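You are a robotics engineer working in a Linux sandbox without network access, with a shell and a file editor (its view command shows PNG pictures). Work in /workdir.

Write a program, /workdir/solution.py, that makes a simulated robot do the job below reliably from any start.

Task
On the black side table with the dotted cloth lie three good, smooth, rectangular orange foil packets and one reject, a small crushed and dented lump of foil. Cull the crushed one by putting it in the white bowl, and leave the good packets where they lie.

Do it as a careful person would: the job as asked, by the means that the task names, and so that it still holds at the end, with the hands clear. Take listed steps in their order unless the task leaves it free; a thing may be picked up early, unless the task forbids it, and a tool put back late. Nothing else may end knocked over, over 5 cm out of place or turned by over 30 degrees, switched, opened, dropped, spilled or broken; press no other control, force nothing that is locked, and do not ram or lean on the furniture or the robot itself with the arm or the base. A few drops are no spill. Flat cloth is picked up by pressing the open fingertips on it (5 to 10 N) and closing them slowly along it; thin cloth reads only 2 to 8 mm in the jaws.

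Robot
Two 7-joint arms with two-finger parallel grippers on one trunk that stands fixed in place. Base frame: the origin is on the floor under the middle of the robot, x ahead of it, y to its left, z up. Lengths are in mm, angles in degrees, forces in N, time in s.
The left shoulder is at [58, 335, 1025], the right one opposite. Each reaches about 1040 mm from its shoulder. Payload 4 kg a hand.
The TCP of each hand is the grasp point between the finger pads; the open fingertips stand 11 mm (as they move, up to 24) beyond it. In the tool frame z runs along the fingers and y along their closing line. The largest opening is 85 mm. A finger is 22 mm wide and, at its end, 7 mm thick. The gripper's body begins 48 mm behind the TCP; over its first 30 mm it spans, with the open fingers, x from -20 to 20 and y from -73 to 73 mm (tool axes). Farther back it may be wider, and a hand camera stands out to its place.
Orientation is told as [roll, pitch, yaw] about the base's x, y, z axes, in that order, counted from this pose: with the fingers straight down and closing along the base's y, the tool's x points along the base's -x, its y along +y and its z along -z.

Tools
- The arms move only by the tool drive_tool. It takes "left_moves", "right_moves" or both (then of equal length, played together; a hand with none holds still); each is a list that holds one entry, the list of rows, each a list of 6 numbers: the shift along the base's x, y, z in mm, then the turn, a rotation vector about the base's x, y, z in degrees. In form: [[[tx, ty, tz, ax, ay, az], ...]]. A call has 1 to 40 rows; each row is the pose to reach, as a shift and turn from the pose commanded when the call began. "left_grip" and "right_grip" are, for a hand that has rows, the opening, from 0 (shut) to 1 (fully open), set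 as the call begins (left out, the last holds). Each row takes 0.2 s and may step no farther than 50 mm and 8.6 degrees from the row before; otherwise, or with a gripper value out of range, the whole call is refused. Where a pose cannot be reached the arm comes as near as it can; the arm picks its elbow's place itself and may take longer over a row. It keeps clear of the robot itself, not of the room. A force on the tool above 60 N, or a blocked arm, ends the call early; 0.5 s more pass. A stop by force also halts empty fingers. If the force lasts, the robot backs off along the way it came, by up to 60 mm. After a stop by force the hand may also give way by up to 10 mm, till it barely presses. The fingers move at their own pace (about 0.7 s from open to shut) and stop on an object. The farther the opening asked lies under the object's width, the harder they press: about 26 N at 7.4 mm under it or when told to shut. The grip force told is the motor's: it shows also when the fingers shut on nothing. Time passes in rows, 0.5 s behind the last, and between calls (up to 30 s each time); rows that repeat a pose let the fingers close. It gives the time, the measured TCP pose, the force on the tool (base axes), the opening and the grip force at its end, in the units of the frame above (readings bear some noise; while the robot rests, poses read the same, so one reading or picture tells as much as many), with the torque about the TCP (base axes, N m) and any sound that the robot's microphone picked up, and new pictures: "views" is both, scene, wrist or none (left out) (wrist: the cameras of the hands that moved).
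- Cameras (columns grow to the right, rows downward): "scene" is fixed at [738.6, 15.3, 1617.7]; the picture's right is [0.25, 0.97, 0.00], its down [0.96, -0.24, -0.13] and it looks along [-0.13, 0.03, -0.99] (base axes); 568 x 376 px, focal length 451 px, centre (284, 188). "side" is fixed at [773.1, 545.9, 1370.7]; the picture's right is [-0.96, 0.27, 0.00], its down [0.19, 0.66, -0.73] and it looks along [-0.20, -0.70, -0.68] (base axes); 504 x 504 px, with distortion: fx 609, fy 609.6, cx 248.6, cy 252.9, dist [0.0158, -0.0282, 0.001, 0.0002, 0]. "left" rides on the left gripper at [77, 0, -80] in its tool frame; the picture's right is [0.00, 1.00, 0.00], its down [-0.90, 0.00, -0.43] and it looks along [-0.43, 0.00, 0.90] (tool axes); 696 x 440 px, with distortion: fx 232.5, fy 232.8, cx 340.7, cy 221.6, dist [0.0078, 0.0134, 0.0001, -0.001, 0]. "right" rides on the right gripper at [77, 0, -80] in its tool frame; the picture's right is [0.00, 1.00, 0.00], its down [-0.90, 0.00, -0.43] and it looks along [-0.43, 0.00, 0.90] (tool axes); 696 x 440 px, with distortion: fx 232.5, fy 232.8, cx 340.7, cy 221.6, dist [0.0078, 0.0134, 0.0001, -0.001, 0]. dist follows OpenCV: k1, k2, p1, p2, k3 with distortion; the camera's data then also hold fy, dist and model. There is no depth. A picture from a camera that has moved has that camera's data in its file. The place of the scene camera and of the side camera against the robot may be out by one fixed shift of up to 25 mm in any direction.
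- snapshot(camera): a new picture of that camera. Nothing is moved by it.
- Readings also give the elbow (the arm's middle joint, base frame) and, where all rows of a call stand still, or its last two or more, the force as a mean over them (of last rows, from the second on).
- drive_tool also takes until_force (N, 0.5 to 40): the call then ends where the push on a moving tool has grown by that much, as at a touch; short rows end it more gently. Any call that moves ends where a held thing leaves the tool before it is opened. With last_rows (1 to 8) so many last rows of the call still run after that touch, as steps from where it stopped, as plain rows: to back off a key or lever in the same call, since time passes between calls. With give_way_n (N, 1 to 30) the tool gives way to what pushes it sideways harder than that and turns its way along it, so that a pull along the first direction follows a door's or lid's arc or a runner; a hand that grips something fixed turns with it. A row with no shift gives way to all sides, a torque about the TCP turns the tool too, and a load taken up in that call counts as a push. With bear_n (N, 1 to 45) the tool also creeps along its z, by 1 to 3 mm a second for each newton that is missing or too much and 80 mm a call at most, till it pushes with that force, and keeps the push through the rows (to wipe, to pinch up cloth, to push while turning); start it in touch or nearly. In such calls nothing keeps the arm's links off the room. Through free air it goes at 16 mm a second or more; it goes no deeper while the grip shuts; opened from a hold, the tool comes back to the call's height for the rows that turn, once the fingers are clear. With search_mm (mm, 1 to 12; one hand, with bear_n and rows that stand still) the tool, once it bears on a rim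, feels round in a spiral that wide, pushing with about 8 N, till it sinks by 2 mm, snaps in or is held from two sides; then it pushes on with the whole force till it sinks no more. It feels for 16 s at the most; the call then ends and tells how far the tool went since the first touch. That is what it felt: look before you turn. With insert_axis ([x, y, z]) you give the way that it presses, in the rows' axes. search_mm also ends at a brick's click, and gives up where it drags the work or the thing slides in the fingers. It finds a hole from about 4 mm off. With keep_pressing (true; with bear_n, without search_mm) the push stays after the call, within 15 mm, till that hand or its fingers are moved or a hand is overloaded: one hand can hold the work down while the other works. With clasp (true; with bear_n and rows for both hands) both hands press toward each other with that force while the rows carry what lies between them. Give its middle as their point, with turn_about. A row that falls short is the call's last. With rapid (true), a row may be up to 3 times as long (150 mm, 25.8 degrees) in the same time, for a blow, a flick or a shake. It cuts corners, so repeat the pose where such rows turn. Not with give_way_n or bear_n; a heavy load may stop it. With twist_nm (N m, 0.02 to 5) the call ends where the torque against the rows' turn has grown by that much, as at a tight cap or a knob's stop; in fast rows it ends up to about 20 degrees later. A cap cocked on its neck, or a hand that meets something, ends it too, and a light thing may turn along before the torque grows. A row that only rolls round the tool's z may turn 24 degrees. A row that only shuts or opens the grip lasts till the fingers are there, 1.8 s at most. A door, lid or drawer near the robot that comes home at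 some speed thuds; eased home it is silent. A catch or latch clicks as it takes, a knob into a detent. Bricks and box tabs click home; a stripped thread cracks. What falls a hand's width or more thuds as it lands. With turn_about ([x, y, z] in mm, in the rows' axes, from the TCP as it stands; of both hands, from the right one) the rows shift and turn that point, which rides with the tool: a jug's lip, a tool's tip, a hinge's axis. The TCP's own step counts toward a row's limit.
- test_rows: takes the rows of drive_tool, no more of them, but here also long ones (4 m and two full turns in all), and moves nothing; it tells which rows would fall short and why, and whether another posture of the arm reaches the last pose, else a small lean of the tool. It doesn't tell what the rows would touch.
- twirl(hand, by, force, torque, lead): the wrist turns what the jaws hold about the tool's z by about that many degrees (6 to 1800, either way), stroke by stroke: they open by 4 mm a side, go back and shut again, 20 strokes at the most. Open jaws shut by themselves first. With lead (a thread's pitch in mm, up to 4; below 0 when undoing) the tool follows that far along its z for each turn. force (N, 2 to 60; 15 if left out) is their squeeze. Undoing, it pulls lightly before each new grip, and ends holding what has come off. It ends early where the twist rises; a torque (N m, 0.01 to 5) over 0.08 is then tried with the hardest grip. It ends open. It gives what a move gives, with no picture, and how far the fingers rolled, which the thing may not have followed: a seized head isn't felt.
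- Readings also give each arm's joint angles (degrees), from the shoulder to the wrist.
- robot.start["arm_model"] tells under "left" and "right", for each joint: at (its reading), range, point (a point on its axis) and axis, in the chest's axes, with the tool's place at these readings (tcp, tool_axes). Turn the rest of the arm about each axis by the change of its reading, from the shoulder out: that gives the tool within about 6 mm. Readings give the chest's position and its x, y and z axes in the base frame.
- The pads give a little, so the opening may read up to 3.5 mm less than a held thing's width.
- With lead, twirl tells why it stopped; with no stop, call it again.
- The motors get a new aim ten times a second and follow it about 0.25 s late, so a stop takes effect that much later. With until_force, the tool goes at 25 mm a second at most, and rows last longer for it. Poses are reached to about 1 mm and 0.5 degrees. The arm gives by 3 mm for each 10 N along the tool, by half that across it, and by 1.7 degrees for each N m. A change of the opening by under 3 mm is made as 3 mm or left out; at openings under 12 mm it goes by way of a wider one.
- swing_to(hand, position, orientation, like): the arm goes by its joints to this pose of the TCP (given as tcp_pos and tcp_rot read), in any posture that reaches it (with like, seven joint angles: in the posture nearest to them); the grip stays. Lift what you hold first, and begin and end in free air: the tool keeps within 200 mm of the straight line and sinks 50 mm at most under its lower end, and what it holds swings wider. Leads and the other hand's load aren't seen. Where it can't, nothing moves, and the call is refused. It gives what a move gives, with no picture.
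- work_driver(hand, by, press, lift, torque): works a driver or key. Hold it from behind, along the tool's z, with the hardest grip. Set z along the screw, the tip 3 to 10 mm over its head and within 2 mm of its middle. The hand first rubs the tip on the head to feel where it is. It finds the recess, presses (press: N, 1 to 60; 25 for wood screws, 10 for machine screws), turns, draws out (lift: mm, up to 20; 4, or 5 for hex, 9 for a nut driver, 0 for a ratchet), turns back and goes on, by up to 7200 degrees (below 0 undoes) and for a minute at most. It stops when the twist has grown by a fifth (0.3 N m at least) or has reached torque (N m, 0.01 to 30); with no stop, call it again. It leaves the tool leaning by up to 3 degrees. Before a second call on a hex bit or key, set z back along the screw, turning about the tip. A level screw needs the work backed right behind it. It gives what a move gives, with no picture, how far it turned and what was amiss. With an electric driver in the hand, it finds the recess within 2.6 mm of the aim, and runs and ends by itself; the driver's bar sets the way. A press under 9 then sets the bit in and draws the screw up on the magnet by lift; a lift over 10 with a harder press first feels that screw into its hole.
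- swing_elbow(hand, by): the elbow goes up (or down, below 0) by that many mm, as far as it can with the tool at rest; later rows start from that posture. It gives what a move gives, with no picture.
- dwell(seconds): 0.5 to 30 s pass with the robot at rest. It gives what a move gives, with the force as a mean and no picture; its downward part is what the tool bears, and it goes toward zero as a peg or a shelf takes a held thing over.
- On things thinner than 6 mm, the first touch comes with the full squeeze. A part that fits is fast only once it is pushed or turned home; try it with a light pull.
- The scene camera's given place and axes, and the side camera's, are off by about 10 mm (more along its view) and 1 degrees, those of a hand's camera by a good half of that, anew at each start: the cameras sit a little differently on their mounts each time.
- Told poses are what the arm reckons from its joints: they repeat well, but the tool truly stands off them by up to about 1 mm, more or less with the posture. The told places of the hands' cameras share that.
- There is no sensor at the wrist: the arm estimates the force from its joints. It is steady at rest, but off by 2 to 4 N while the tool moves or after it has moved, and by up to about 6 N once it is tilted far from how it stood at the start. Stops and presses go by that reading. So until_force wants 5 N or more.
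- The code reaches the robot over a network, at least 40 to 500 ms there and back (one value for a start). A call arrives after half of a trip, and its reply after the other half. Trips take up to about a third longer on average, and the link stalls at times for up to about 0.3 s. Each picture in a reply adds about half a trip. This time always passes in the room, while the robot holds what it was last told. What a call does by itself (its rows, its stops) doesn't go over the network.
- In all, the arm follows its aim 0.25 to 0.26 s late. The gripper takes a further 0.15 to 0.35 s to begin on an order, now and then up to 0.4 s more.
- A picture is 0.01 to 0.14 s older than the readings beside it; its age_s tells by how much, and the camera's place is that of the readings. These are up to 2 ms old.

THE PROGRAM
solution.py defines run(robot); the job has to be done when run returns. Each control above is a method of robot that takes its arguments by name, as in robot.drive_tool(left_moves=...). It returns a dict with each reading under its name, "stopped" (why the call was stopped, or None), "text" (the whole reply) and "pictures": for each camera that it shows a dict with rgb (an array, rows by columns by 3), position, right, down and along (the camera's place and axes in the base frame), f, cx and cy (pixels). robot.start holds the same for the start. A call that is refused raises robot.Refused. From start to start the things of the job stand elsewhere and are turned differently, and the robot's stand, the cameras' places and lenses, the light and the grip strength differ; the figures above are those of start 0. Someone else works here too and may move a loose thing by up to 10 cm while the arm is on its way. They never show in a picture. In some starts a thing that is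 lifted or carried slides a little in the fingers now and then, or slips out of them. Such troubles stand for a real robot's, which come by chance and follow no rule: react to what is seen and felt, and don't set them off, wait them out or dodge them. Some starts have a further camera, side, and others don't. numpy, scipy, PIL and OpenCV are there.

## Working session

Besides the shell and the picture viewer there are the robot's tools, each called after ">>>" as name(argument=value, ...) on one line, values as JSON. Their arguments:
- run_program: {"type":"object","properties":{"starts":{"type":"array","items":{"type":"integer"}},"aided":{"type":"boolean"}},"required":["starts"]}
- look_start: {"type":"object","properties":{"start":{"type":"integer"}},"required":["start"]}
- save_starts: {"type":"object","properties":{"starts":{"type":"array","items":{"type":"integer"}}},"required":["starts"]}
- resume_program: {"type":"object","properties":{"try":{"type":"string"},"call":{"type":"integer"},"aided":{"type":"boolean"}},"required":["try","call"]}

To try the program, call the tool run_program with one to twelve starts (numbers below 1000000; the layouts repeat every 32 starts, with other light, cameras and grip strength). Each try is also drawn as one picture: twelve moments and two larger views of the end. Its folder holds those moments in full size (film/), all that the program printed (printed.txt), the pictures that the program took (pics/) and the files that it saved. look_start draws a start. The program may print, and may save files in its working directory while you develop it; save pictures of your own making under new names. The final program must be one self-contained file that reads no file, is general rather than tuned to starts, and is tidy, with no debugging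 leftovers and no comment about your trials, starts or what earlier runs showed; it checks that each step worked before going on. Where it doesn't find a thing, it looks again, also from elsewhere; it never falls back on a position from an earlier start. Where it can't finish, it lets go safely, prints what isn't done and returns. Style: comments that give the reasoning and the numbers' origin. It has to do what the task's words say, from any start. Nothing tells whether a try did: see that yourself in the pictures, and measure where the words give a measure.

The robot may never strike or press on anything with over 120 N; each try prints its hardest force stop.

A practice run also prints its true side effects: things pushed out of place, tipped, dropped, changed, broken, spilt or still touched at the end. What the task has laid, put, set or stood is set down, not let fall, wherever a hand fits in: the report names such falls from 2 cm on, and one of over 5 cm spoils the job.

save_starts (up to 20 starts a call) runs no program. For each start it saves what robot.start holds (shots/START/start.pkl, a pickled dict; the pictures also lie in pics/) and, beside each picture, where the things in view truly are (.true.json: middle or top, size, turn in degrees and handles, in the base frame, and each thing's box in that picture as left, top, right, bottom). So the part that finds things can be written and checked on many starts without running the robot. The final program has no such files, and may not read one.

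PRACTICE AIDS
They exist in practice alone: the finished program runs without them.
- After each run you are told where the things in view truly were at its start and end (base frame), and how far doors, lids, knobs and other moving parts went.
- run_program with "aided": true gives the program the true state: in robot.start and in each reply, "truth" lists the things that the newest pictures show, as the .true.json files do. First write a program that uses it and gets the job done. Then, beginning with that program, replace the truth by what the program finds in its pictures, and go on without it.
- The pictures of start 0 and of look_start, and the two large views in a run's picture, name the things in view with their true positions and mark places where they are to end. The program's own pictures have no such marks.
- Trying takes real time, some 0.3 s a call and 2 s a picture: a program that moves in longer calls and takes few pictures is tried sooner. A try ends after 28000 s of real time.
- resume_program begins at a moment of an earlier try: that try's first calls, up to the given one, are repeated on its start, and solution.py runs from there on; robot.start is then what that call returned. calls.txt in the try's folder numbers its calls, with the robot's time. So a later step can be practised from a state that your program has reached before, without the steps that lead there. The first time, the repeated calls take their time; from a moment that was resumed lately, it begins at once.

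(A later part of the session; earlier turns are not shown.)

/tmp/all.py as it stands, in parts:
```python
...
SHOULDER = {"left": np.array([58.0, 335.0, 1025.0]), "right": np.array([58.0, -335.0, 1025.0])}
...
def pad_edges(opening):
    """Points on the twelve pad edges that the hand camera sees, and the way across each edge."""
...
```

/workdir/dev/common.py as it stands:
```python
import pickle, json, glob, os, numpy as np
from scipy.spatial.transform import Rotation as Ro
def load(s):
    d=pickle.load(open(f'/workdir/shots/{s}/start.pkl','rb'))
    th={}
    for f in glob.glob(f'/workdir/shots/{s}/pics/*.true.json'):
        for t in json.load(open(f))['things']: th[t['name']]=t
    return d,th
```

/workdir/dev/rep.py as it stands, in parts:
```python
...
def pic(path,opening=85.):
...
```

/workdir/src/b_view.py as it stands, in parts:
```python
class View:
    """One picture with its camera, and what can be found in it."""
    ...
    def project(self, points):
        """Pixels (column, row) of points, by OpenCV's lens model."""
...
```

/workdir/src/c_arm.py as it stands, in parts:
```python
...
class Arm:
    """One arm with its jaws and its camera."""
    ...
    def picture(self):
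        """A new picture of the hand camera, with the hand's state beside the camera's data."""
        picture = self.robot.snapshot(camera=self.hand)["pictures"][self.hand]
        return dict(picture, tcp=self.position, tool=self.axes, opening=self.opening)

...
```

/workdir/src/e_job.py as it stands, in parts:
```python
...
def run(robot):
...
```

```bash
cd /workdir && cat src/e_job.py; cat dev/rep.py dev/q9.py
```

```text
VERBOSE = False #DEV
class Job:
    """What is known of the table, and the steps of the job."""

    def __init__(self, robot):
        self.robot = robot
        self.arms = {hand: Arm(robot, hand) for hand in SHOULDER}
        self.arm = None  # the one that is over the table
        self.setbacks = dict.fromkeys(SHOULDER, 0)
        self.table = USUAL_TABLE_HEIGHT
        self.cloth = self.packets = np.zeros(GRID.shape[:2], bool)
        self.lump = self.bowl = None  # where they were last seen

    @property
    def heights(self):
        return relief(self.packets, self.bowl)

    @property
    def travel_height(self):
        """Of the TCP: what hangs up to 35 mm under it passes 20 mm over the bowl."""
        return self.table + BOWL_HEIGHT + 55

    def take_in(self, view):
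        """Bring the maps and places up to date; gives the lump and bowl that this view shows."""
        self.cloth = max(blobs(self.cloth | view.cloth(self.table), 0), key=np.sum,
                         default=self.cloth)
        lump, packets, seen = view.foil(self.table, self.cloth)
        bowl = view.bowl(self.table, self.cloth)
        self.packets = np.where(seen, packets, self.packets)
        if lump and (lump.whole or self.lump is None):
            self.lump = lump
        self.bowl = self.bowl if bowl is None else bowl
        if VERBOSE: print("   look", lump and (np.round(lump.centre[:2]), round(lump.heading), bool(lump.whole)), bowl, round(view.fit.max(), 2)) #DEV
        return lump, bowl

    def truth(self): #DEV
        if "truth" not in self.robot.start: return #DEV
        a = self.arm; t = [t for t in self.robot.snapshot(camera=a.hand)["truth"] if "wad" in t["name"]] #DEV
        if t: print("   wad in tool", np.round((t[0]["centre"] - a.position) @ a.axes), round(line_angle(t[0]["yaw"] - a.pose.heading)), t[0]["tilt"], a.force) #DEV
    def look(self):
        return self.take_in(self.arm.view(self.arm.picture()))

    def glance(self):
        """A rough look with the scene camera, the arms out of its way."""
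        for arm in self.arms.values():
            arm.stand_aside()
        self.arm = None
        self.take_in(View(self.robot.snapshot(camera="scene")["pictures"]["scene"]))

    def travel(self, goal, **options):
        """Up, across and down, so that nothing on the table is brushed."""
        arm = self.arm
        for pose in (arm.pose, goal):
            if pose.position[2] < self.travel_height - 3:
                arm.go(at_height(pose, self.travel_height), step=20)
        arm.go(goal, **options)

    def viewpoint(self, spot):
        """With the camera upright and 330 mm over the table, and the spot clear of the fingers."""
        heading = bearing(self.arm.hand, spot)
        position = np.r_[spot[:2], self.table + 230] - 50 * direction(heading)
        return within_reach(self.arm.hand, Pose(position, heading, 25.0))

    def viewpoints(self, first):
        """That over the first spot, if there is one, then some all over the table's near half."""
        middle = GRID[self.cloth].mean(axis=0) if self.cloth.any() else GRID.mean(axis=(0, 1))
        spots = [middle + offset for offset in product((-150, 0), (0, 200, -200))]
        return [self.viewpoint(spot) for spot in [first] + spots if spot is not None]

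    def survey(self, hand):
        """Bring that hand over the table, and measure its camera's place and the table's height."""
        arm = self.arms[hand]
        if arm is not self.arm:
            for other in self.arms.values():
                other.stand_aside()
            self.arm = arm
            arm.get_ready()
        # 100 mm apart, the next dot cannot pass for the right one within 80 mm of height.
        middle, pictures = self.viewpoints(self.lump and self.lump.centre)[0], []
        for side in (50, -50):
            position = middle.position + side * direction(middle.heading + 90)
            self.travel(middle._replace(position=position), opening=FULL_OPENING)
            pictures.append(arm.picture())
        arm.calibrate(pictures)
        views = [arm.view(picture) for picture in pictures]
        self.table = table_height(*views)
        print(hand, self.table, end=" ") #DEV
        self.cloth = np.zeros_like(self.cloth)  # the scene camera's is too rough to be kept
        for view in views:
            self.take_in(view)

    def find_lump(self):
        for pose in self.viewpoints(self.lump and self.lump.centre):
            self.travel(pose)
            lump, _ = self.look()
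            if lump and not lump.whole:
                self.travel(self.viewpoint(lump.centre))
                lump, _ = self.look()
            if lump and lump.whole:
                return
        self.glance()
        raise Setback("the crushed lump is not to be seen")

    def find_bowl(self):
        for pose in self.viewpoints(self.bowl):
            self.travel(pose)
            if self.look()[1] is not None:
                return
        raise Setback("the bowl is not to be seen")

    def best_hand(self):
        """The hand with the easiest grasp and the lowest release; else the nearer one."""
        def cost(hand):
            total = 3 * self.setbacks[hand] - 6 * (self.arms[hand] is self.arm)
            if self.lump is None:
                return total
            grasp = plan_grasp(hand, self.lump, self.table, self.heights)
            if grasp is None:
                return total + np.linalg.norm(self.lump.centre - SHOULDER[hand])
            release = self.plan_bowl(hand, grasp.pose, held_lump(self.lump, grasp.pose))
            return total + grasp.cost + (release.cost / 3 if release else 40)

        return min(SHOULDER, key=cost)

    def plan_bowl(self, hand, grasp, load):
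        if self.bowl is None:
            return None
        return plan_release(hand, self.bowl, grasp, load, self.table, self.heights)

    def straddle(self):
        """Bring the open jaws down astride the lump, and get it square and centred in them."""
        arm = self.arm
        for _ in range(16):
            plan = plan_grasp(arm.hand, self.lump, self.table, self.heights)
            if plan is None:
                raise Setback(f"the {arm.hand} hand has no way to the lump")
            print(f"g(l{plan.pose.lean} o{plan.opening} s{round(line_angle(plan.pose.heading - self.lump.heading))})", end=" ") #DEV
            # From here the fingertips clear the lump by 20 mm and the camera sees all of it.
            hover = at_height(plan.pose, plan.pose.position[2] + 45)
            if (np.linalg.norm(hover.position - arm.position) > 15
                    or np.linalg.norm(arm.turn_to(hover)) > 15):
                self.travel(hover, opening=FULL_OPENING, until_force=TOUCH)
            else:
                arm.go(hover, opening=plan.opening)
                arm.go(plan.pose, step=4, until_force=TOUCH)
                if self.square_up():
                    return
                arm.set_jaws(plan.opening)
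                arm.go(hover, step=10)
            lump, _ = self.look()
            if not (lump and lump.whole):
                self.find_lump()
        raise Setback("the lump does not come to lie between the jaws")

    def misfit(self):
        """Look by how many mm and degrees the lump lies off its place between the jaws."""
        pose, (lump, _) = self.arm.pose, self.look()
        if lump is None:
            return np.inf, np.inf
        self.lump = lump
        self.truth() #DEV
        ideal = grasp_pose(lump, self.table, pose.heading, pose.lean)
        print("m", np.round((ideal.position - pose.position) @ np.array([direction(pose.heading), direction(pose.heading + 90)]).T).astype(int), round(line_angle(lump.heading - pose.heading)), end=" ") #DEV
        return (np.linalg.norm(ideal.position - pose.position),
                abs(line_angle(lump.heading - pose.heading)))

    def square_up(self):
        """Nudge the lump, if it lies between the jaws; tells whether it can then be gripped."""
        offset, skew = self.misfit()
        if offset > 8 or skew > 42:
            return False
        # Between pads 20 mm long it spans a third of a mm more for each degree of skew.
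        loose = LUMP_SIZE[1] + skew / 3 + 3.5
        for opening in (loose + 3.3, loose):
            self.arm.shuffle(opening)
        offset, skew = self.misfit()
        return offset < 7 and skew < 7

    def check_load(self):
        """Raise a setback if the jaws have lost the lump; else look round."""
        arm = self.arm
        view = arm.view(arm.picture())
        points = skin(arm.load)
        core = 0.8 * points + 0.2 * points.mean(axis=0)
        if not view.shows_foil(arm.position + core @ arm.axes.T, self.table, self.cloth):
            arm.load = []
            raise Setback("the lump has slipped from the jaws")
        return self.take_in(view)

    def pick(self):
        arm = self.arm
        self.straddle()
        arm.close_lightly()
        print(" ".join(arm.log[2:]), end=" "); self.truth() #DEV
        self.grasp, arm.load = arm.pose, held_lump(self.lump, arm.pose)
        arm.go(at_height(arm.pose, self.travel_height), step=15)
        self.truth() #DEV
        self.check_load()

    def lower_and_open(self, plan):
        arm = self.arm
        arm.go(plan.pose, step=4, until_force=TOUCH)
        print("sq", round(np.mean([self.robot.dwell(seconds=.5)[arm.hand + "_finger_force"] for _ in range(4)]), 1), end=" ") #DEV
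        arm.set_jaws(plan.opening)
        arm.load = []
        arm.go(at_height(arm.pose, self.travel_height), step=10)

    def put_in_bowl(self):
        """Carry the lump over the bowl, look whether that is still there, and set the lump down."""
        arm, confirmed = self.arm, False
        for _ in range(5):
            aim, plan = self.bowl, self.plan_bowl(arm.hand, self.grasp, arm.load)
            if plan is None:
                raise Setback(f"the {arm.hand} hand does not reach into the bowl")
            print(f"rel(c{plan.cost:.0f} l{plan.pose.lean})", end=" ") #DEV
            self.travel(at_height(plan.pose, self.travel_height), step=20)
            _, bowl = self.check_load()
            if confirmed if bowl is None else np.linalg.norm(bowl - aim) < 6:
                self.lower_and_open(plan)
                return
            if bowl is None:  # gone, or hidden by the hand: look from higher up
                self.find_bowl()
                confirmed = np.linalg.norm(self.bowl - aim) < 6
        raise Setback("the bowl does not stay where it was seen")

    def set_down(self):
        """Put a held lump on free cloth where both hands reach well, for either to take it up."""
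        arm = self.arm
        room = ndimage.distance_transform_edt(self.cloth & (self.heights == 0)) * CELL
        # 70 mm of room take the lump and the open fingers; 800 mm ahead both arms lean little.
        badness = 10 * np.maximum(70 - room, 0) + np.linalg.norm(GRID - (800, 0), axis=2)
        spot = GRID[np.unravel_index(np.argmin(badness), badness.shape)]
        plan = plan_release(arm.hand, spot, self.grasp, arm.load, self.table, self.heights)
        plan = plan or Plan(0, self.grasp, LUMP_SIZE[1] + 6)
        self.travel(at_height(plan.pose, self.travel_height), step=20)
        self.lump = self.lump._replace(centre=plan.pose.position)
        self.lower_and_open(plan)

    def is_done(self):
        return np.linalg.norm(self.lump.centre[:2] - self.bowl) < RIM_RADIUS - LUMP_SIZE[1] / 2

    def attempt(self):
        """One go at the job, from whatever state; tells whether the lump is seen in the bowl."""
        if self.arm and self.arm.load:
            self.set_down()
        self.survey(self.best_hand())
        self.find_bowl()
        self.find_lump()
        if self.is_done():
            return True
        if self.best_hand() != self.arm.hand:
            raise Setback("the other hand is better placed")
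        self.pick()
        self.put_in_bowl()
        self.travel(self.viewpoint(self.bowl), opening=FULL_OPENING)
        lump, bowl = self.look()
        return lump is not None and bowl is not None and self.is_done()


def run(robot):
    job = Job(robot)
    done = False
    job.glance()
    for _ in range(8):
        try:
            done = job.attempt()
        except (Setback, robot.Refused) as setback:
            print(f"Setback: {setback}")
            if job.arm:
                job.setbacks[job.arm.hand] += 1
        if done:
            break
    print("The crushed lump lies in the bowl." if done else
          "Not done: the crushed lump is not in the bowl.")
from common import *
from PIL import Image
np.set_printoptions(suppress=True,linewidth=200,precision=1)
exec(''.join(l for n in('a_head','b_view','c_arm','d_plan') for l in open(f'/workdir/src/{n}.py') if 'print(' not in l))
def pic(path,opening=85.):
    p=json.load(open(path.replace('.png','.json'))); p={k:np.array(v) if isinstance(v,list) else v for k,v in p.items()}
    p['rgb']=np.array(Image.open(path).convert('RGB'))
    folder=os.path.dirname(path); hand=path.split('_')[-1][:-4]
    if hand in SHOULDER:
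        C=np.array([p['right'],p['down'],p['along']]).T; L=np.array([[0,1,0],[-.9026,0,-.4305],[-.4305,0,.9026]]).T
        U,_,Vt=np.linalg.svd(C@L.T); p['tool']=U@Vt; p['tcp']=p['position']-p['tool']@[76.6,0,-80.3]; p['opening']=opening
    return p
from rep import *
import sys
fs=sorted(glob.glob(f'../runs/{sys.argv[1]}/pics/*_{sys.argv[2]}.png'))[1:3]
P=[pic(f) for f in fs]; arm=Arm.__new__(Arm); arm.load=[]; arm.calibrate(P); print(arm.camera_shift); V=[arm.view(p) for p in P]; print(table_height(*V))
ims=[]
for v,p in zip(V,P):
    im=cv2.resize(p['rgb'][...,::-1],None,fx=2,fy=2,interpolation=cv2.INTER_CUBIC); im=(255*(im/255.)**.7).astype(np.uint8)
    for u in (v.project(p['tcp']+pad_edges(85)[0].reshape(-1,3)@p['tool'].T)+.5)*2-.5: cv2.circle(im,(int(u[0]),int(u[1])),1,(0,0,255),-1)
    ims.append(im)
cv2.imwrite('a.png',np.vstack(ims))
```

```bash
cd /workdir/dev && cat common.py; ls ../runs | tail -40; ls ../runs/039_start979 ../runs/039_start979/pics; cat > q10.py <<'E'
from rep import *
import pickle
P=pickle.load(open('../runs/039_start979/right.pkl','rb'))
print(len(P), P[0].keys())
for p in P:
    print((p['position']-p['tcp'])@p['tool'], np.array([p['right'],p['down'],p['along']])@p['tool'], p['f'],p['cx'],p['cy'],p.get('dist'))
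Image.fromarray(np.vstack([p['rgb'] for p in P])).resize((1392,880*len(P))).save('a.png')
E
python q10.py
```

```text
import pickle, json, glob, os, numpy as np
from scipy.spatial.transform import Rotation as Ro
def load(s):
    d=pickle.load(open(f'/workdir/shots/{s}/start.pkl','rb'))
    th={}
    for f in glob.glob(f'/workdir/shots/{s}/pics/*.true.json'):
        for t in json.load(open(f))['things']: th[t['name']]=t
    return d,th
033_start0
033_start1
034_start1
034_start18
034_start22
035_start14
035_start30
035_start31
035_start46
035_start62
035_start63
036_start1
036_start18
036_start5
036_start8
037_start1
037_start10
037_start11
037_start12
037_start13
037_start14
037_start2
037_start3
037_start4
037_start6
037_start7
037_start9
038_start975
038_start976
038_start977
038_start979
038_start980
038_start981
038_start982
038_start983
038_start984
038_start985
038_start986
038_start987
039_start979
../runs/039_start979:
calls.txt
film
film.png
left.pkl
pics
printed.txt
right.pkl
solution.py

../runs/039_start979/pics:
000_left.json
000_left.png
000_right.json
000_right.png
000_scene.json
000_scene.png
000_side.json
000_side.png
003_scene.json
003_scene.png
008_right.json
008_right.png
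011_right.json
011_right.png
018_left.json
018_left.png
021_left.json
021_left.png
2 dict_keys(['position', 'right', 'down', 'along', 'f', 'cx', 'cy', 'fy', 'dist', 'model', 'age_s', 'rgb', 'tcp', 'tool', 'opening'])
[ 80.4  -0.1 -78.5] [[ 0.   1.   0. ]
 [-0.9  0.  -0.4]
 [-0.4  0.   0.9]] 232.5 340.7 221.6 [ 0.  0.  0. -0.  0.]
[ 80.6  -0.5 -79. ] [[ 0.   1.  -0. ]
 [-0.9  0.  -0.4]
 [-0.4  0.   0.9]] 232.5 340.7 221.6 [ 0.  0.  0. -0.  0.]
```

View /workdir/dev/a.png

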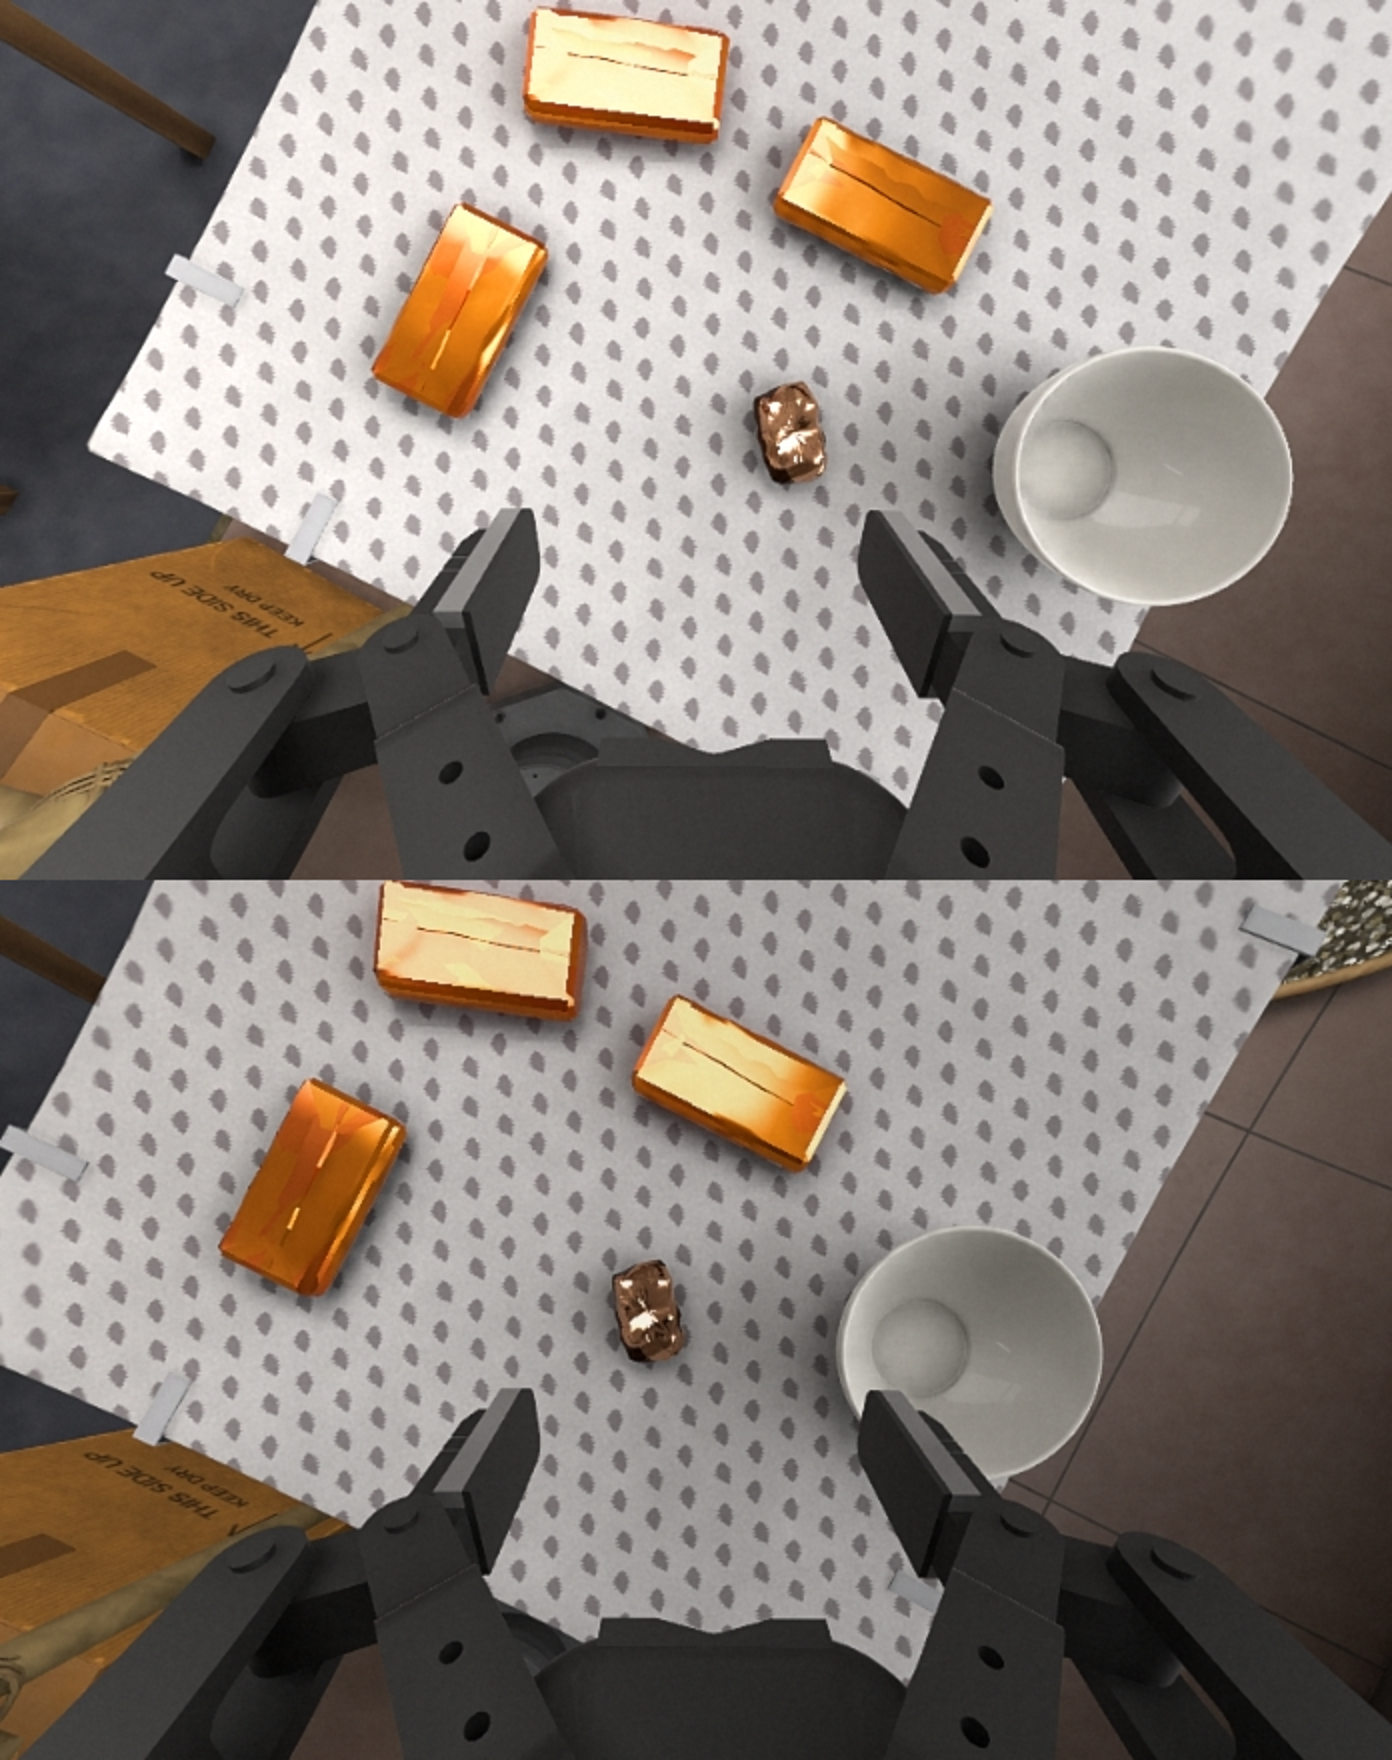

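```bash
cd /workdir/dev && cat > q10.py <<'E'
from rep import *
import pickle,time
P=pickle.load(open('../runs/039_start979/right.pkl','rb'))
def steps(picture, shifts):
    view = View(picture)
    image = cv2.GaussianBlur(np.log(view.grey + 10), (0, 0), 0.7)
    points, across = pad_edges(picture["opening"])
    samples = []
    for side in (0.6, -0.6):
        local = (points + side * across).reshape(-1, 3) - shifts[:, None]
        pixels = view.project(picture["tcp"] + local @ picture["tool"].T)
        samples.append(cv2.remap(image, pixels, None, cv2.INTER_LINEAR))
    return (samples[0] - samples[1]).reshape(len(shifts), *points.shape[:2]).mean(axis=1)
def score(sh): return sum(np.sqrt(np.abs(steps(p,sh))).sum(1) for p in P)
g=np.arange(-18,18.1,1.2); S=np.array(list(product(g,repeat=3))); sc=score(S).reshape(31,31,31)
pk=np.argwhere(sc==ndimage.maximum_filter(sc,3)); pk=sorted(pk,key=lambda i:-sc[tuple(i)])[:8]
np.set_printoptions(precision=2)
B=[]
for i in pk:
    s=g[i]+np.array(list(product(np.arange(-1.5,1.6,.25),repeat=3))); v=score(s); b=s[v.argmax()]; B.append(b)
    print(g[i],round(sc[tuple(i)],2),b,round(v.max(),2),steps(P[0],b[None])[0])
ims=[]
for b in B[:3]:
    arm=Arm.__new__(Arm); arm.load=[]; arm.camera_shift=b; p=P[1]; v=arm.view(p)
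    im=cv2.resize(p['rgb'][...,::-1],None,fx=4,fy=4,interpolation=cv2.INTER_CUBIC); im=(255*(im/255.)**.7).astype(np.uint8)
    for u in (v.project(p['tcp']+pad_edges(85)[0].reshape(-1,3)@p['tool'].T)+.5)*4-.5: cv2.circle(im,(int(u[0]),int(u[1])),2,(0,0,255),-1)
    ims.append(im[950:1450,700:2100])
cv2.imwrite('a.png',np.vstack(ims))
E
python q10.py
```

```text
[ 16.8 -10.8  16.8] 14.1 [ 17.05 -10.8   16.8 ] 14.5 [ 0.06  4.02  0.1  -0.11  0.23  0.02  0.29  4.37  0.1  -0.04  0.11 -0.18]
[16.8 -4.8 16.8] 13.76 [18.05 -5.05 16.3 ] 14.36 [ 0.02  4.23  0.01 -0.13 -0.26  0.21  0.13  4.39 -0.03 -0.13 -0.04  0.02]
[16.8 -8.4 16.8] 13.51 [18.3 -8.4 16.3] 14.36 [ 0.06  4.3   0.09 -0.12 -0.34  0.05  0.29  4.36  0.1  -0.08 -0.03  0.1 ]
[14.4 -6.  18. ] 13.38 [13.4  -6.75 18.25] 13.78 [ 0.03  4.32  0.1  -0.12 -0.06  0.07 -0.    4.4   0.05 -0.19 -0.12  0.03]
[13.2  1.2 18. ] 13.25 [12.7   1.2  18.25] 13.7 [ 0.03  4.23 -0.04  0.04 -0.04 -0.22 -0.11  4.39  0.52 -0.08  0.02 -0.01]
[16.8  2.4 16.8] 13.25 [16.8   3.15 16.8 ] 13.79 [ 0.01  4.23  0.05 -0.02 -0.16 -0.38 -0.06  4.4  -0.29  0.    0.01  0.01]
[16.8 -1.2 16.8] 13.1 [16.8  -1.2  17.05] 13.53 [ 0.02  4.22 -0.01  0.09  0.1  -0.34  0.03  4.42  0.04  0.09 -0.06 -0.  ]
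[14.4 -2.4 18. ] 13.07 [15.9  -3.9  17.25] 13.69 [ 0.01  4.24  0.   -0.1  -0.27  0.22  0.06  4.41  0.02  0.03 -0.06  0.02]
```

View /workdir/dev/a.png

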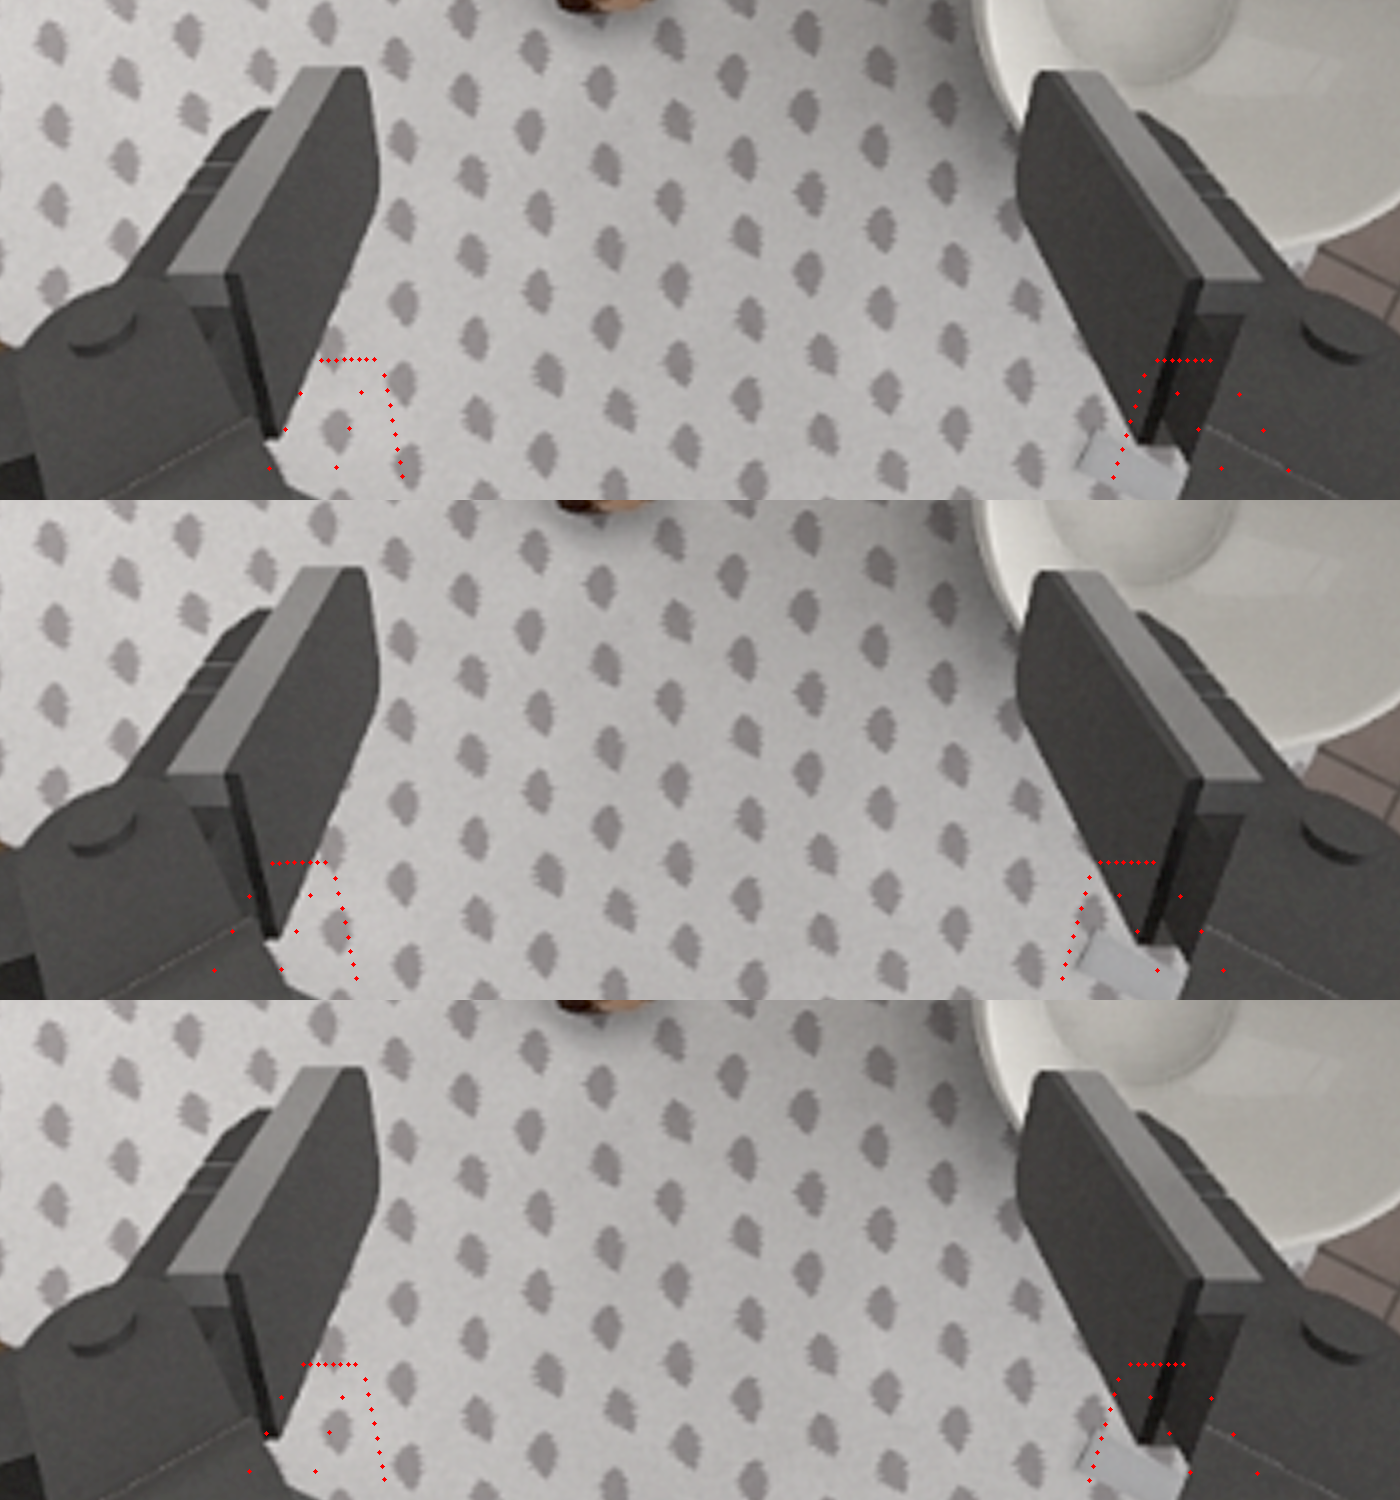

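```bash
cd /workdir/dev && sed -i 's/cv2.remap(image, pixels, None, cv2.INTER_LINEAR))/cv2.remap(image, pixels, None, cv2.INTER_LINEAR, borderMode=cv2.BORDER_REPLICATE))/' q10.py && python q10.py
```

```text
[-6.  -3.6 -9.6] 12.34 [ -5.75  -4.1  -10.35] 14.22 [-0.04  0.51  0.67 -1.02  0.43 -0.15 -0.03  0.17  0.8  -0.71  0.59 -0.08]
[ -0.   -7.2 -15.6] 11.35 [ -0.75  -6.95 -15.1 ] 11.85 [ 0.03  0.48  0.85 -1.    0.2  -0.32  0.19  0.02  0.06 -0.02 -0.1   0.61]
[-10.8  -1.2  -4.8] 9.94 [-10.3  -1.7  -5.3] 10.88 [-0.01  0.3   0.63 -1.12  0.38  0.24 -0.01  0.04 -0.07 -0.04 -0.45 -0.05]
[-13.2  -3.6  12. ] 9.81 [-13.2  -3.6  12.5] 10.34 [ 0.14  0.22 -0.08 -0.32 -0.51  0.17  0.21  0.43 -0.03 -0.03 -0.44  0.01]
[-10.8  -1.2  -2.4] 9.79 [-12.3  -0.2  -0.9] 10.1 [-0.04  0.1   0.82 -0.72  0.37  0.41 -0.    0.01 -0.04 -0.06  0.6  -0.05]
[-13.2  -0.   -2.4] 9.78 [-12.2   -0.25  -0.9 ] 10.06 [-0.04  0.11  0.81 -0.72  0.4   0.4  -0.    0.01 -0.04 -0.05  0.54 -0.05]
[-12.   -7.2  -1.2] 9.76 [-12.25  -6.95  -2.7 ] 10.08 [ 0.    0.28 -0.05  0.08  0.41 -0.06  0.02  0.07  0.7  -0.77  0.11  0.44]
[-9.6 -6.  -4.8] 9.74 [-10.1   -6.    -4.55] 10.29 [-0.03  0.29 -0.07 -0.14 -0.45 -0.01 -0.01  0.07  0.56 -0.74  0.42  0.12]
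```

View /workdir/dev/a.png

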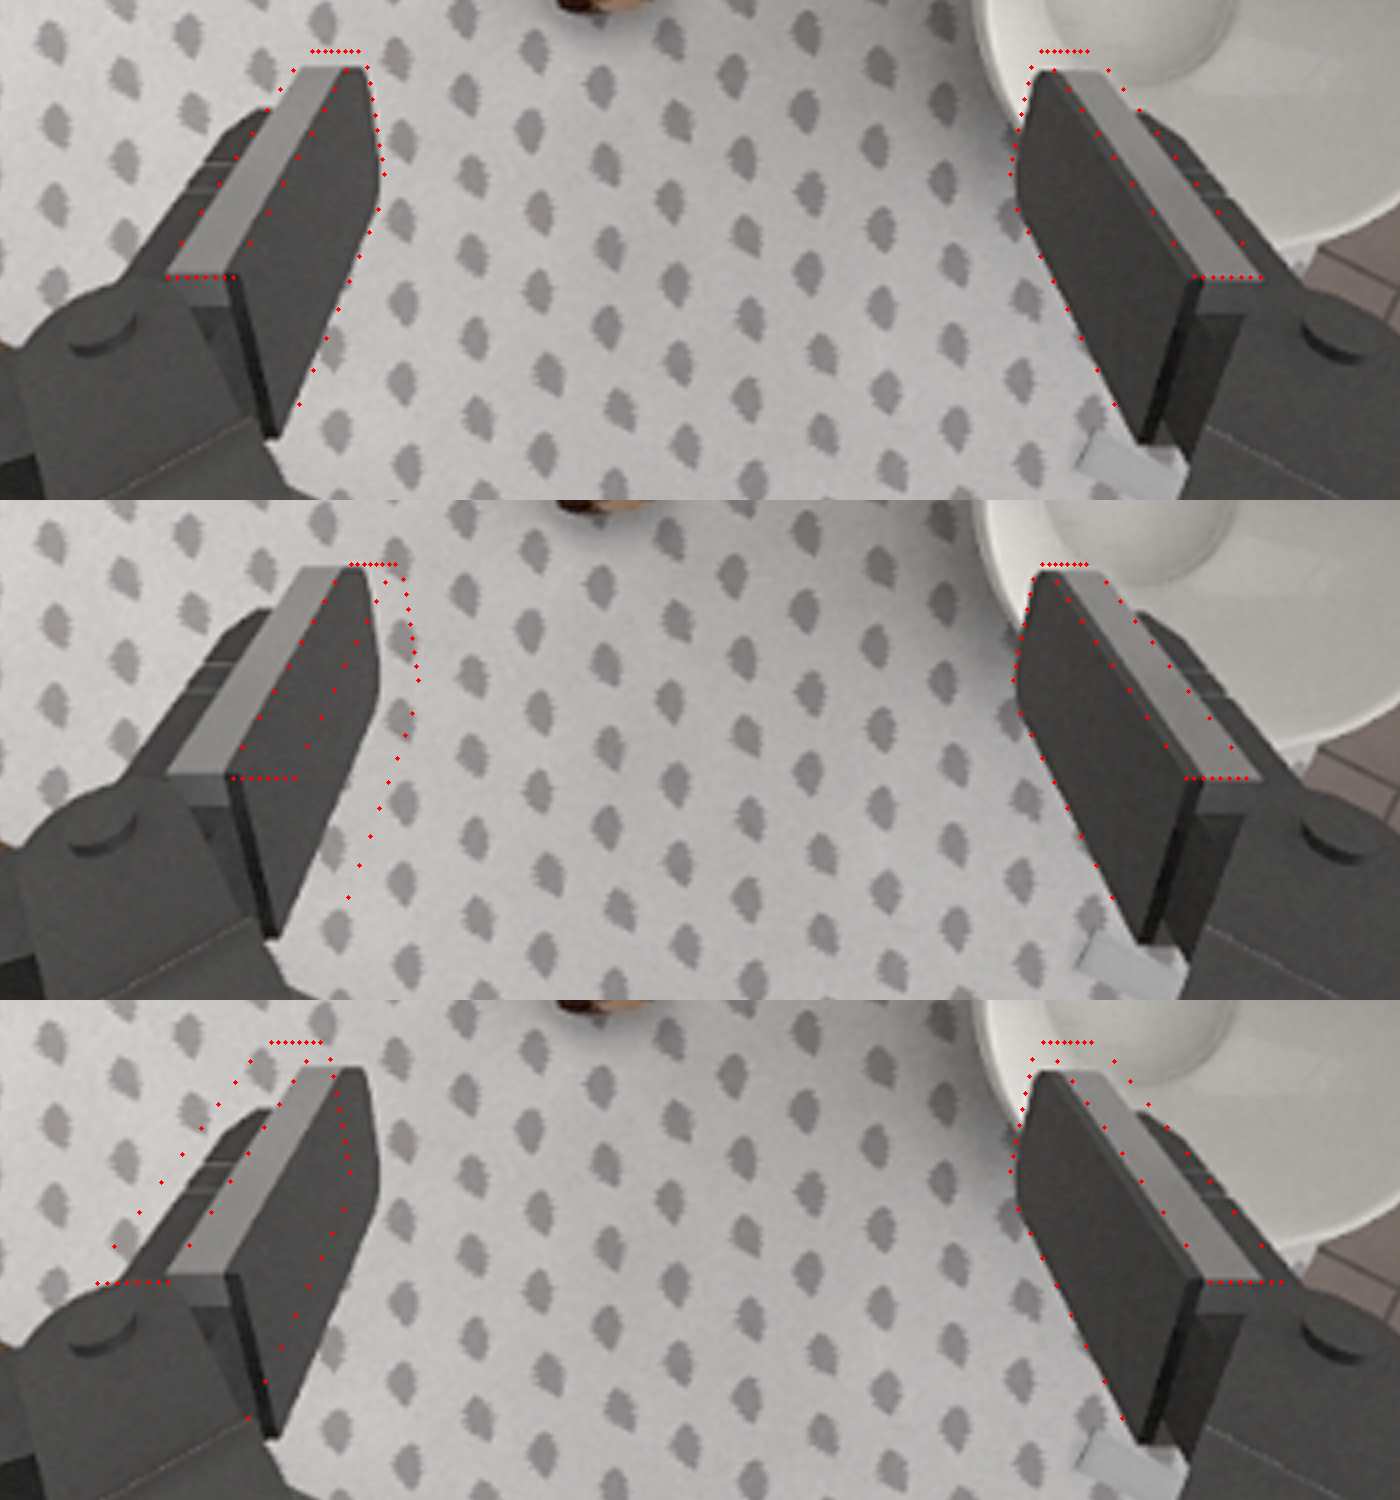

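```bash
cd /workdir/dev && cat > q11.py <<'E'
from rep import *
from multiprocessing import Pool
np.set_printoptions(precision=2)
def steps(picture, shifts, dz=0):
    view = View(picture)
    image = cv2.GaussianBlur(np.log(view.grey + 10), (0, 0), 0.7)
    points, across = pad_edges(picture["opening"])
    points=points.copy(); points[:,[0,6],2]+=dz
    samples = []
    for side in (0.6, -0.6):
        local = (points + side * across).reshape(-1, 3) - shifts[:, None]
        pixels = view.project(picture["tcp"] + local @ picture["tool"].T)
        samples.append(cv2.remap(image, pixels, None, cv2.INTER_LINEAR, borderMode=cv2.BORDER_REPLICATE))
    return (samples[0] - samples[1]).reshape(len(shifts), *points.shape[:2]).mean(axis=1)
def one(run):
    for hand in SHOULDER:
        fs=sorted(glob.glob(f'{run}/pics/*_{hand}.png'))[1:3]
        if len(fs)==2: break
    P=[pic(f) for f in fs]
    def score(sh): return sum(np.sqrt(np.abs(steps(p,sh))).sum(1) for p in P)
    g=np.arange(-18,18.1,1.2); S=np.array(list(product(g,repeat=3))); sc=score(S).reshape(31,31,31)
    pk=np.argwhere(sc==ndimage.maximum_filter(sc,3)); pk=sorted(pk,key=lambda i:-sc[tuple(i)])[:4]
    R=[]
    for i in pk:
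        s=g[i]+np.array(list(product(np.arange(-1.5,1.6,.25),repeat=3))); v=score(s); R.append((round(sc[tuple(i)],1),round(v.max(),1),s[v.argmax()]))
    b=R[0][2]; dz=np.arange(-6,3,.25); t=np.array([sum(steps(p,b[None],d)[0,[0,6]] for p in P) for d in dz])
    return f"{run[-8:]} {b} {[(float(r[0]),float(r[1])) for r in R[:3]]} tip {dz[t.argmax(0)]} {np.round(sum(steps(p,b[None])[0] for p in P)/2,1)}"
if __name__=='__main__':
    cv2.setNumThreads(1)
    for l in Pool(6).map(one,sorted(glob.glob('../runs/03[678]_*'))): print(l)
E
nproc; OMP_NUM_THREADS=1 python q11.py
```

```text
2
6_start1 [-3.3 -1.7  8.7] [(12.600000381469727, 13.699999809265137), (10.399999618530273, 11.699999809265137), (10.100000381469727, 10.600000381469727)] tip [ 0.   -0.25] [ 0.4  0.3  0.3 -0.5  0.3 -0.5  0.4  0.4  0.7 -0.  -0.2 -0.4]
_start18 [-5.5   0.95 -0.75] [(14.5, 15.100000381469727), (11.600000381469727, 11.699999809265137), (11.300000190734863, 12.100000381469727)] tip [-3.5   1.75] [ 0.   0.6  0.9 -0.8  0.4 -0.2  0.   0.6  0.6 -1.   0.5 -0.2]
6_start5 [  3.6    1.7  -12.25] [(13.199999809265137, 14.5), (11.399999618530273, 12.0), (10.699999809265137, 11.0)] tip [-3. -4.] [ 0.   0.3  0.8 -0.6  0.4 -0.3 -0.   0.4  0.6 -0.8  0.6 -0.1]
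6_start8 [-3.85 -1.9  12.7 ] [(14.399999618530273, 16.299999237060547), (12.199999809265137, 12.899999618530273), (11.399999618530273, 11.800000190734863)] tip [-5.25 -4.  ] [-0.   0.6  0.9 -1.2  0.6  0.1  0.   0.6  0.8 -0.9  0.8  0.1]
7_start1 [-3.3 -1.7  8.7] [(12.600000381469727, 13.699999809265137), (10.5, 11.699999809265137), (10.100000381469727, 10.600000381469727)] tip [ 0.   -0.25] [ 0.4  0.3  0.3 -0.6  0.2 -0.5  0.4  0.4  0.7  0.  -0.2 -0.4]
_start10 [ 3.6  -0.   -3.35] [(12.399999618530273, 12.5), (12.0, 13.0), (11.0, 11.600000381469727)] tip [-0.25 -3.5 ] [ 0.3  0.2  0.7 -0.4  0.4 -0.5 -0.2  0.1  0.  -0.1  0.2 -0.5]
_start11 [-1.45 -7.2   2.65] [(13.800000190734863, 13.899999618530273), (12.899999618530273, 13.5), (10.899999618530273, 11.0)] tip [-3.5 -3.5] [-0.   0.5  0.7 -0.3  0.4 -0.3 -0.   0.4  0.5 -0.5  0.5 -0.3]
_start12 [-2.65 -0.95 16.1 ] [(11.800000190734863, 12.100000381469727), (11.300000190734863, 11.899999618530273), (8.600000381469727, 9.100000381469727)] tip [-2.75  2.75] [ 0.   0.3  1.1 -1.   0.5 -0.2 -0.1  0.1  0.1 -0.1  0.3 -0.5]
_start13 [0.5  3.85 2.4 ] [(13.199999809265137, 13.800000190734863), (10.899999618530273, 11.300000190734863), (10.699999809265137, 11.199999809265137)] tip [-3.5  -3.25] [-0.   0.6  0.6 -0.2  0.5 -0.2 -0.1  0.4  0.7 -0.5  0.6 -0.3]
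_start14 [ 1.45 -3.35  1.9 ] [(13.800000190734863, 14.5), (11.100000381469727, 11.899999618530273), (10.199999809265137, 11.100000381469727)] tip [-3.75  0.  ] [ 0.   0.6  0.6 -0.2  0.3 -0.4  0.   0.6  0.6 -0.9  0.4 -0.3]
7_start2 [ 1.45  2.9  -1.95] [(12.600000381469727, 14.100000381469727), (11.100000381469727, 11.800000190734863), (10.600000381469727, 11.300000190734863)] tip [-3.75 -3.5 ] [-0.   0.5  0.5 -0.3  0.4 -0.3  0.   0.4  0.9 -0.8  0.5 -0.2]
7_start3 [0.7 1.7 1.2] [(13.600000381469727, 14.600000381469727), (11.899999618530273, 13.300000190734863), (10.899999618530273, 11.399999618530273)] tip [-3. -4.] [-0.   0.5  0.8 -0.3  0.3 -0.3 -0.   0.6  1.  -1.   0.7  0.1]
7_start4 [ -0.45  -3.6  -11.05] [(12.300000190734863, 12.600000381469727), (11.300000190734863, 11.899999618530273), (10.399999618530273, 11.0)] tip [ 0.5  -4.25] [ 0.1  0.4  0.7 -0.9  0.5 -0.2 -0.   0.3  0.2 -0.1  0.2 -0.4]
7_start6 [ 4.55 -0.95 -3.6 ] [(13.0, 13.199999809265137), (12.399999618530273, 12.600000381469727), (10.800000190734863, 11.199999809265137)] tip [ 2.75 -3.25] [ 0.   0.6  0.2 -0.2  0.4 -0.6  0.1  0.5  0.5 -0.3  0.4 -0.4]
7_start7 [-3.85  5.5   0.95] [(12.5, 13.100000381469727), (10.5, 11.0), (10.300000190734863, 10.899999618530273)] tip [-1.75 -0.75] [ 0.   0.1  0.7 -0.2  0.4 -0.4  0.1  0.3  0.3 -0.5  0.4 -0.5]
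7_start9 [-1.7  -0.5   8.65] [(12.800000190734863, 13.300000190734863), (12.5, 12.899999618530273), (11.199999809265137, 11.800000190734863)] tip [-4.    2.75] [ 0.   0.4  1.2 -1.1  0.6  0.1  0.   0.4  0.1 -0.1  0.2 -0.4]
start975 [ 1.2   3.85 17.05] [(14.399999618530273, 14.699999809265137), (11.5, 12.199999809265137), (11.100000381469727, 11.5)] tip [-2.75 -6.  ] [-0.   0.5  1.  -0.3  0.5 -0.3 -0.   0.5  0.8 -0.7  0.6 -0.2]
start976 [-1.2  -3.85  2.4 ] [(12.5, 12.699999809265137), (10.5, 12.0), (10.5, 11.100000381469727)] tip [-4.25 -6.  ] [ 0.   0.6  0.8 -1.   0.4 -0.2  0.   0.5  0.1 -0.1  0.1 -0.5]
start977 [-0.    3.35 -1.9 ] [(13.5, 14.100000381469727), (12.600000381469727, 13.199999809265137), (11.0, 11.300000190734863)] tip [-3. -6.] [ 0.   0.5  0.8 -0.5  0.5 -0.3 -0.   0.4  0.3 -0.5  0.5 -0.5]
start979 [-2.15 -4.3  -8.4 ] [(13.300000190734863, 14.0), (12.800000190734863, 13.600000381469727), (11.199999809265137, 11.800000190734863)] tip [-4.25 -3.25] [-0.   0.5  0.7 -1.   0.4 -0.1 -0.   0.2  0.9 -0.8  0.5 -0.1]
start980 [-5.05  1.9   2.9 ] [(11.100000381469727, 12.199999809265137), (11.100000381469727, 11.699999809265137), (9.600000381469727, 10.300000190734863)] tip [-3.25  2.75] [-0.   0.6  0.7 -0.5  0.4 -0.2  0.   0.3  0.1 -0.2  0.3 -0.3]
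start981 [ 1.9  -2.15  0.75] [(12.5, 13.5), (10.600000381469727, 11.100000381469727), (10.0, 10.699999809265137)] tip [-4.75 -4.  ] [-0.   0.5  0.4 -0.3  0.4 -0.5 -0.   0.6  0.6 -0.4  0.3 -0.4]
start982 [-9.8   0.95  7.9 ] [(13.0, 14.199999809265137), (11.100000381469727, 11.199999809265137), (10.5, 10.899999618530273)] tip [-3.5  -4.75] [ 0.   0.4  0.6 -0.4  0.3 -0.5  0.   0.6  0.6 -0.8  0.4 -0.3]
start983 [ 6.05 -3.1   3.1 ] [(13.199999809265137, 14.899999618530273), (12.399999618530273, 12.5), (10.600000381469727, 11.800000190734863)] tip [-3.5 -3. ] [ 0.   0.6  0.7 -0.6  0.5 -0.2  0.   0.4  0.8 -0.8  0.6 -0.2]
start984 [ 1.45 -2.65  1.65] [(11.5, 12.100000381469727), (10.699999809265137, 11.0), (9.399999618530273, 10.399999618530273)] tip [-0.75 -4.  ] [ 0.2  0.1  0.7 -0.6  0.5 -0.4 -0.1  0.1  0.  -0.1  0.3 -0.4]
start985 [ 5.75  2.65 -1.2 ] [(12.899999618530273, 13.399999618530273), (12.600000381469727, 13.300000190734863), (11.199999809265137, 11.800000190734863)] tip [-1.75 -0.5 ] [-0.4  0.2  0.1 -0.   0.2 -0.8  0.1  0.2  0.5 -0.5  0.4 -0.6]
start986 [ -1.4  -11.75   2.15] [(12.199999809265137, 13.300000190734863), (11.699999809265137, 12.800000190734863), (10.899999618530273, 11.800000190734863)] tip [-3.25 -4.  ] [-0.   0.4  1.2 -1.1  0.4 -0.2 -0.   0.5  0.3  0.   0.3 -0.3]
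start987 [-4.8   4.8   5.75] [(12.5, 12.699999809265137), (12.399999618530273, 12.600000381469727), (11.100000381469727, 11.399999618530273)] tip [-0.5 -0.5] [ 0.3  0.2  0.6 -0.7  0.3 -0.5  0.1  0.3  0.2  0.  -0.1 -0.5]
```

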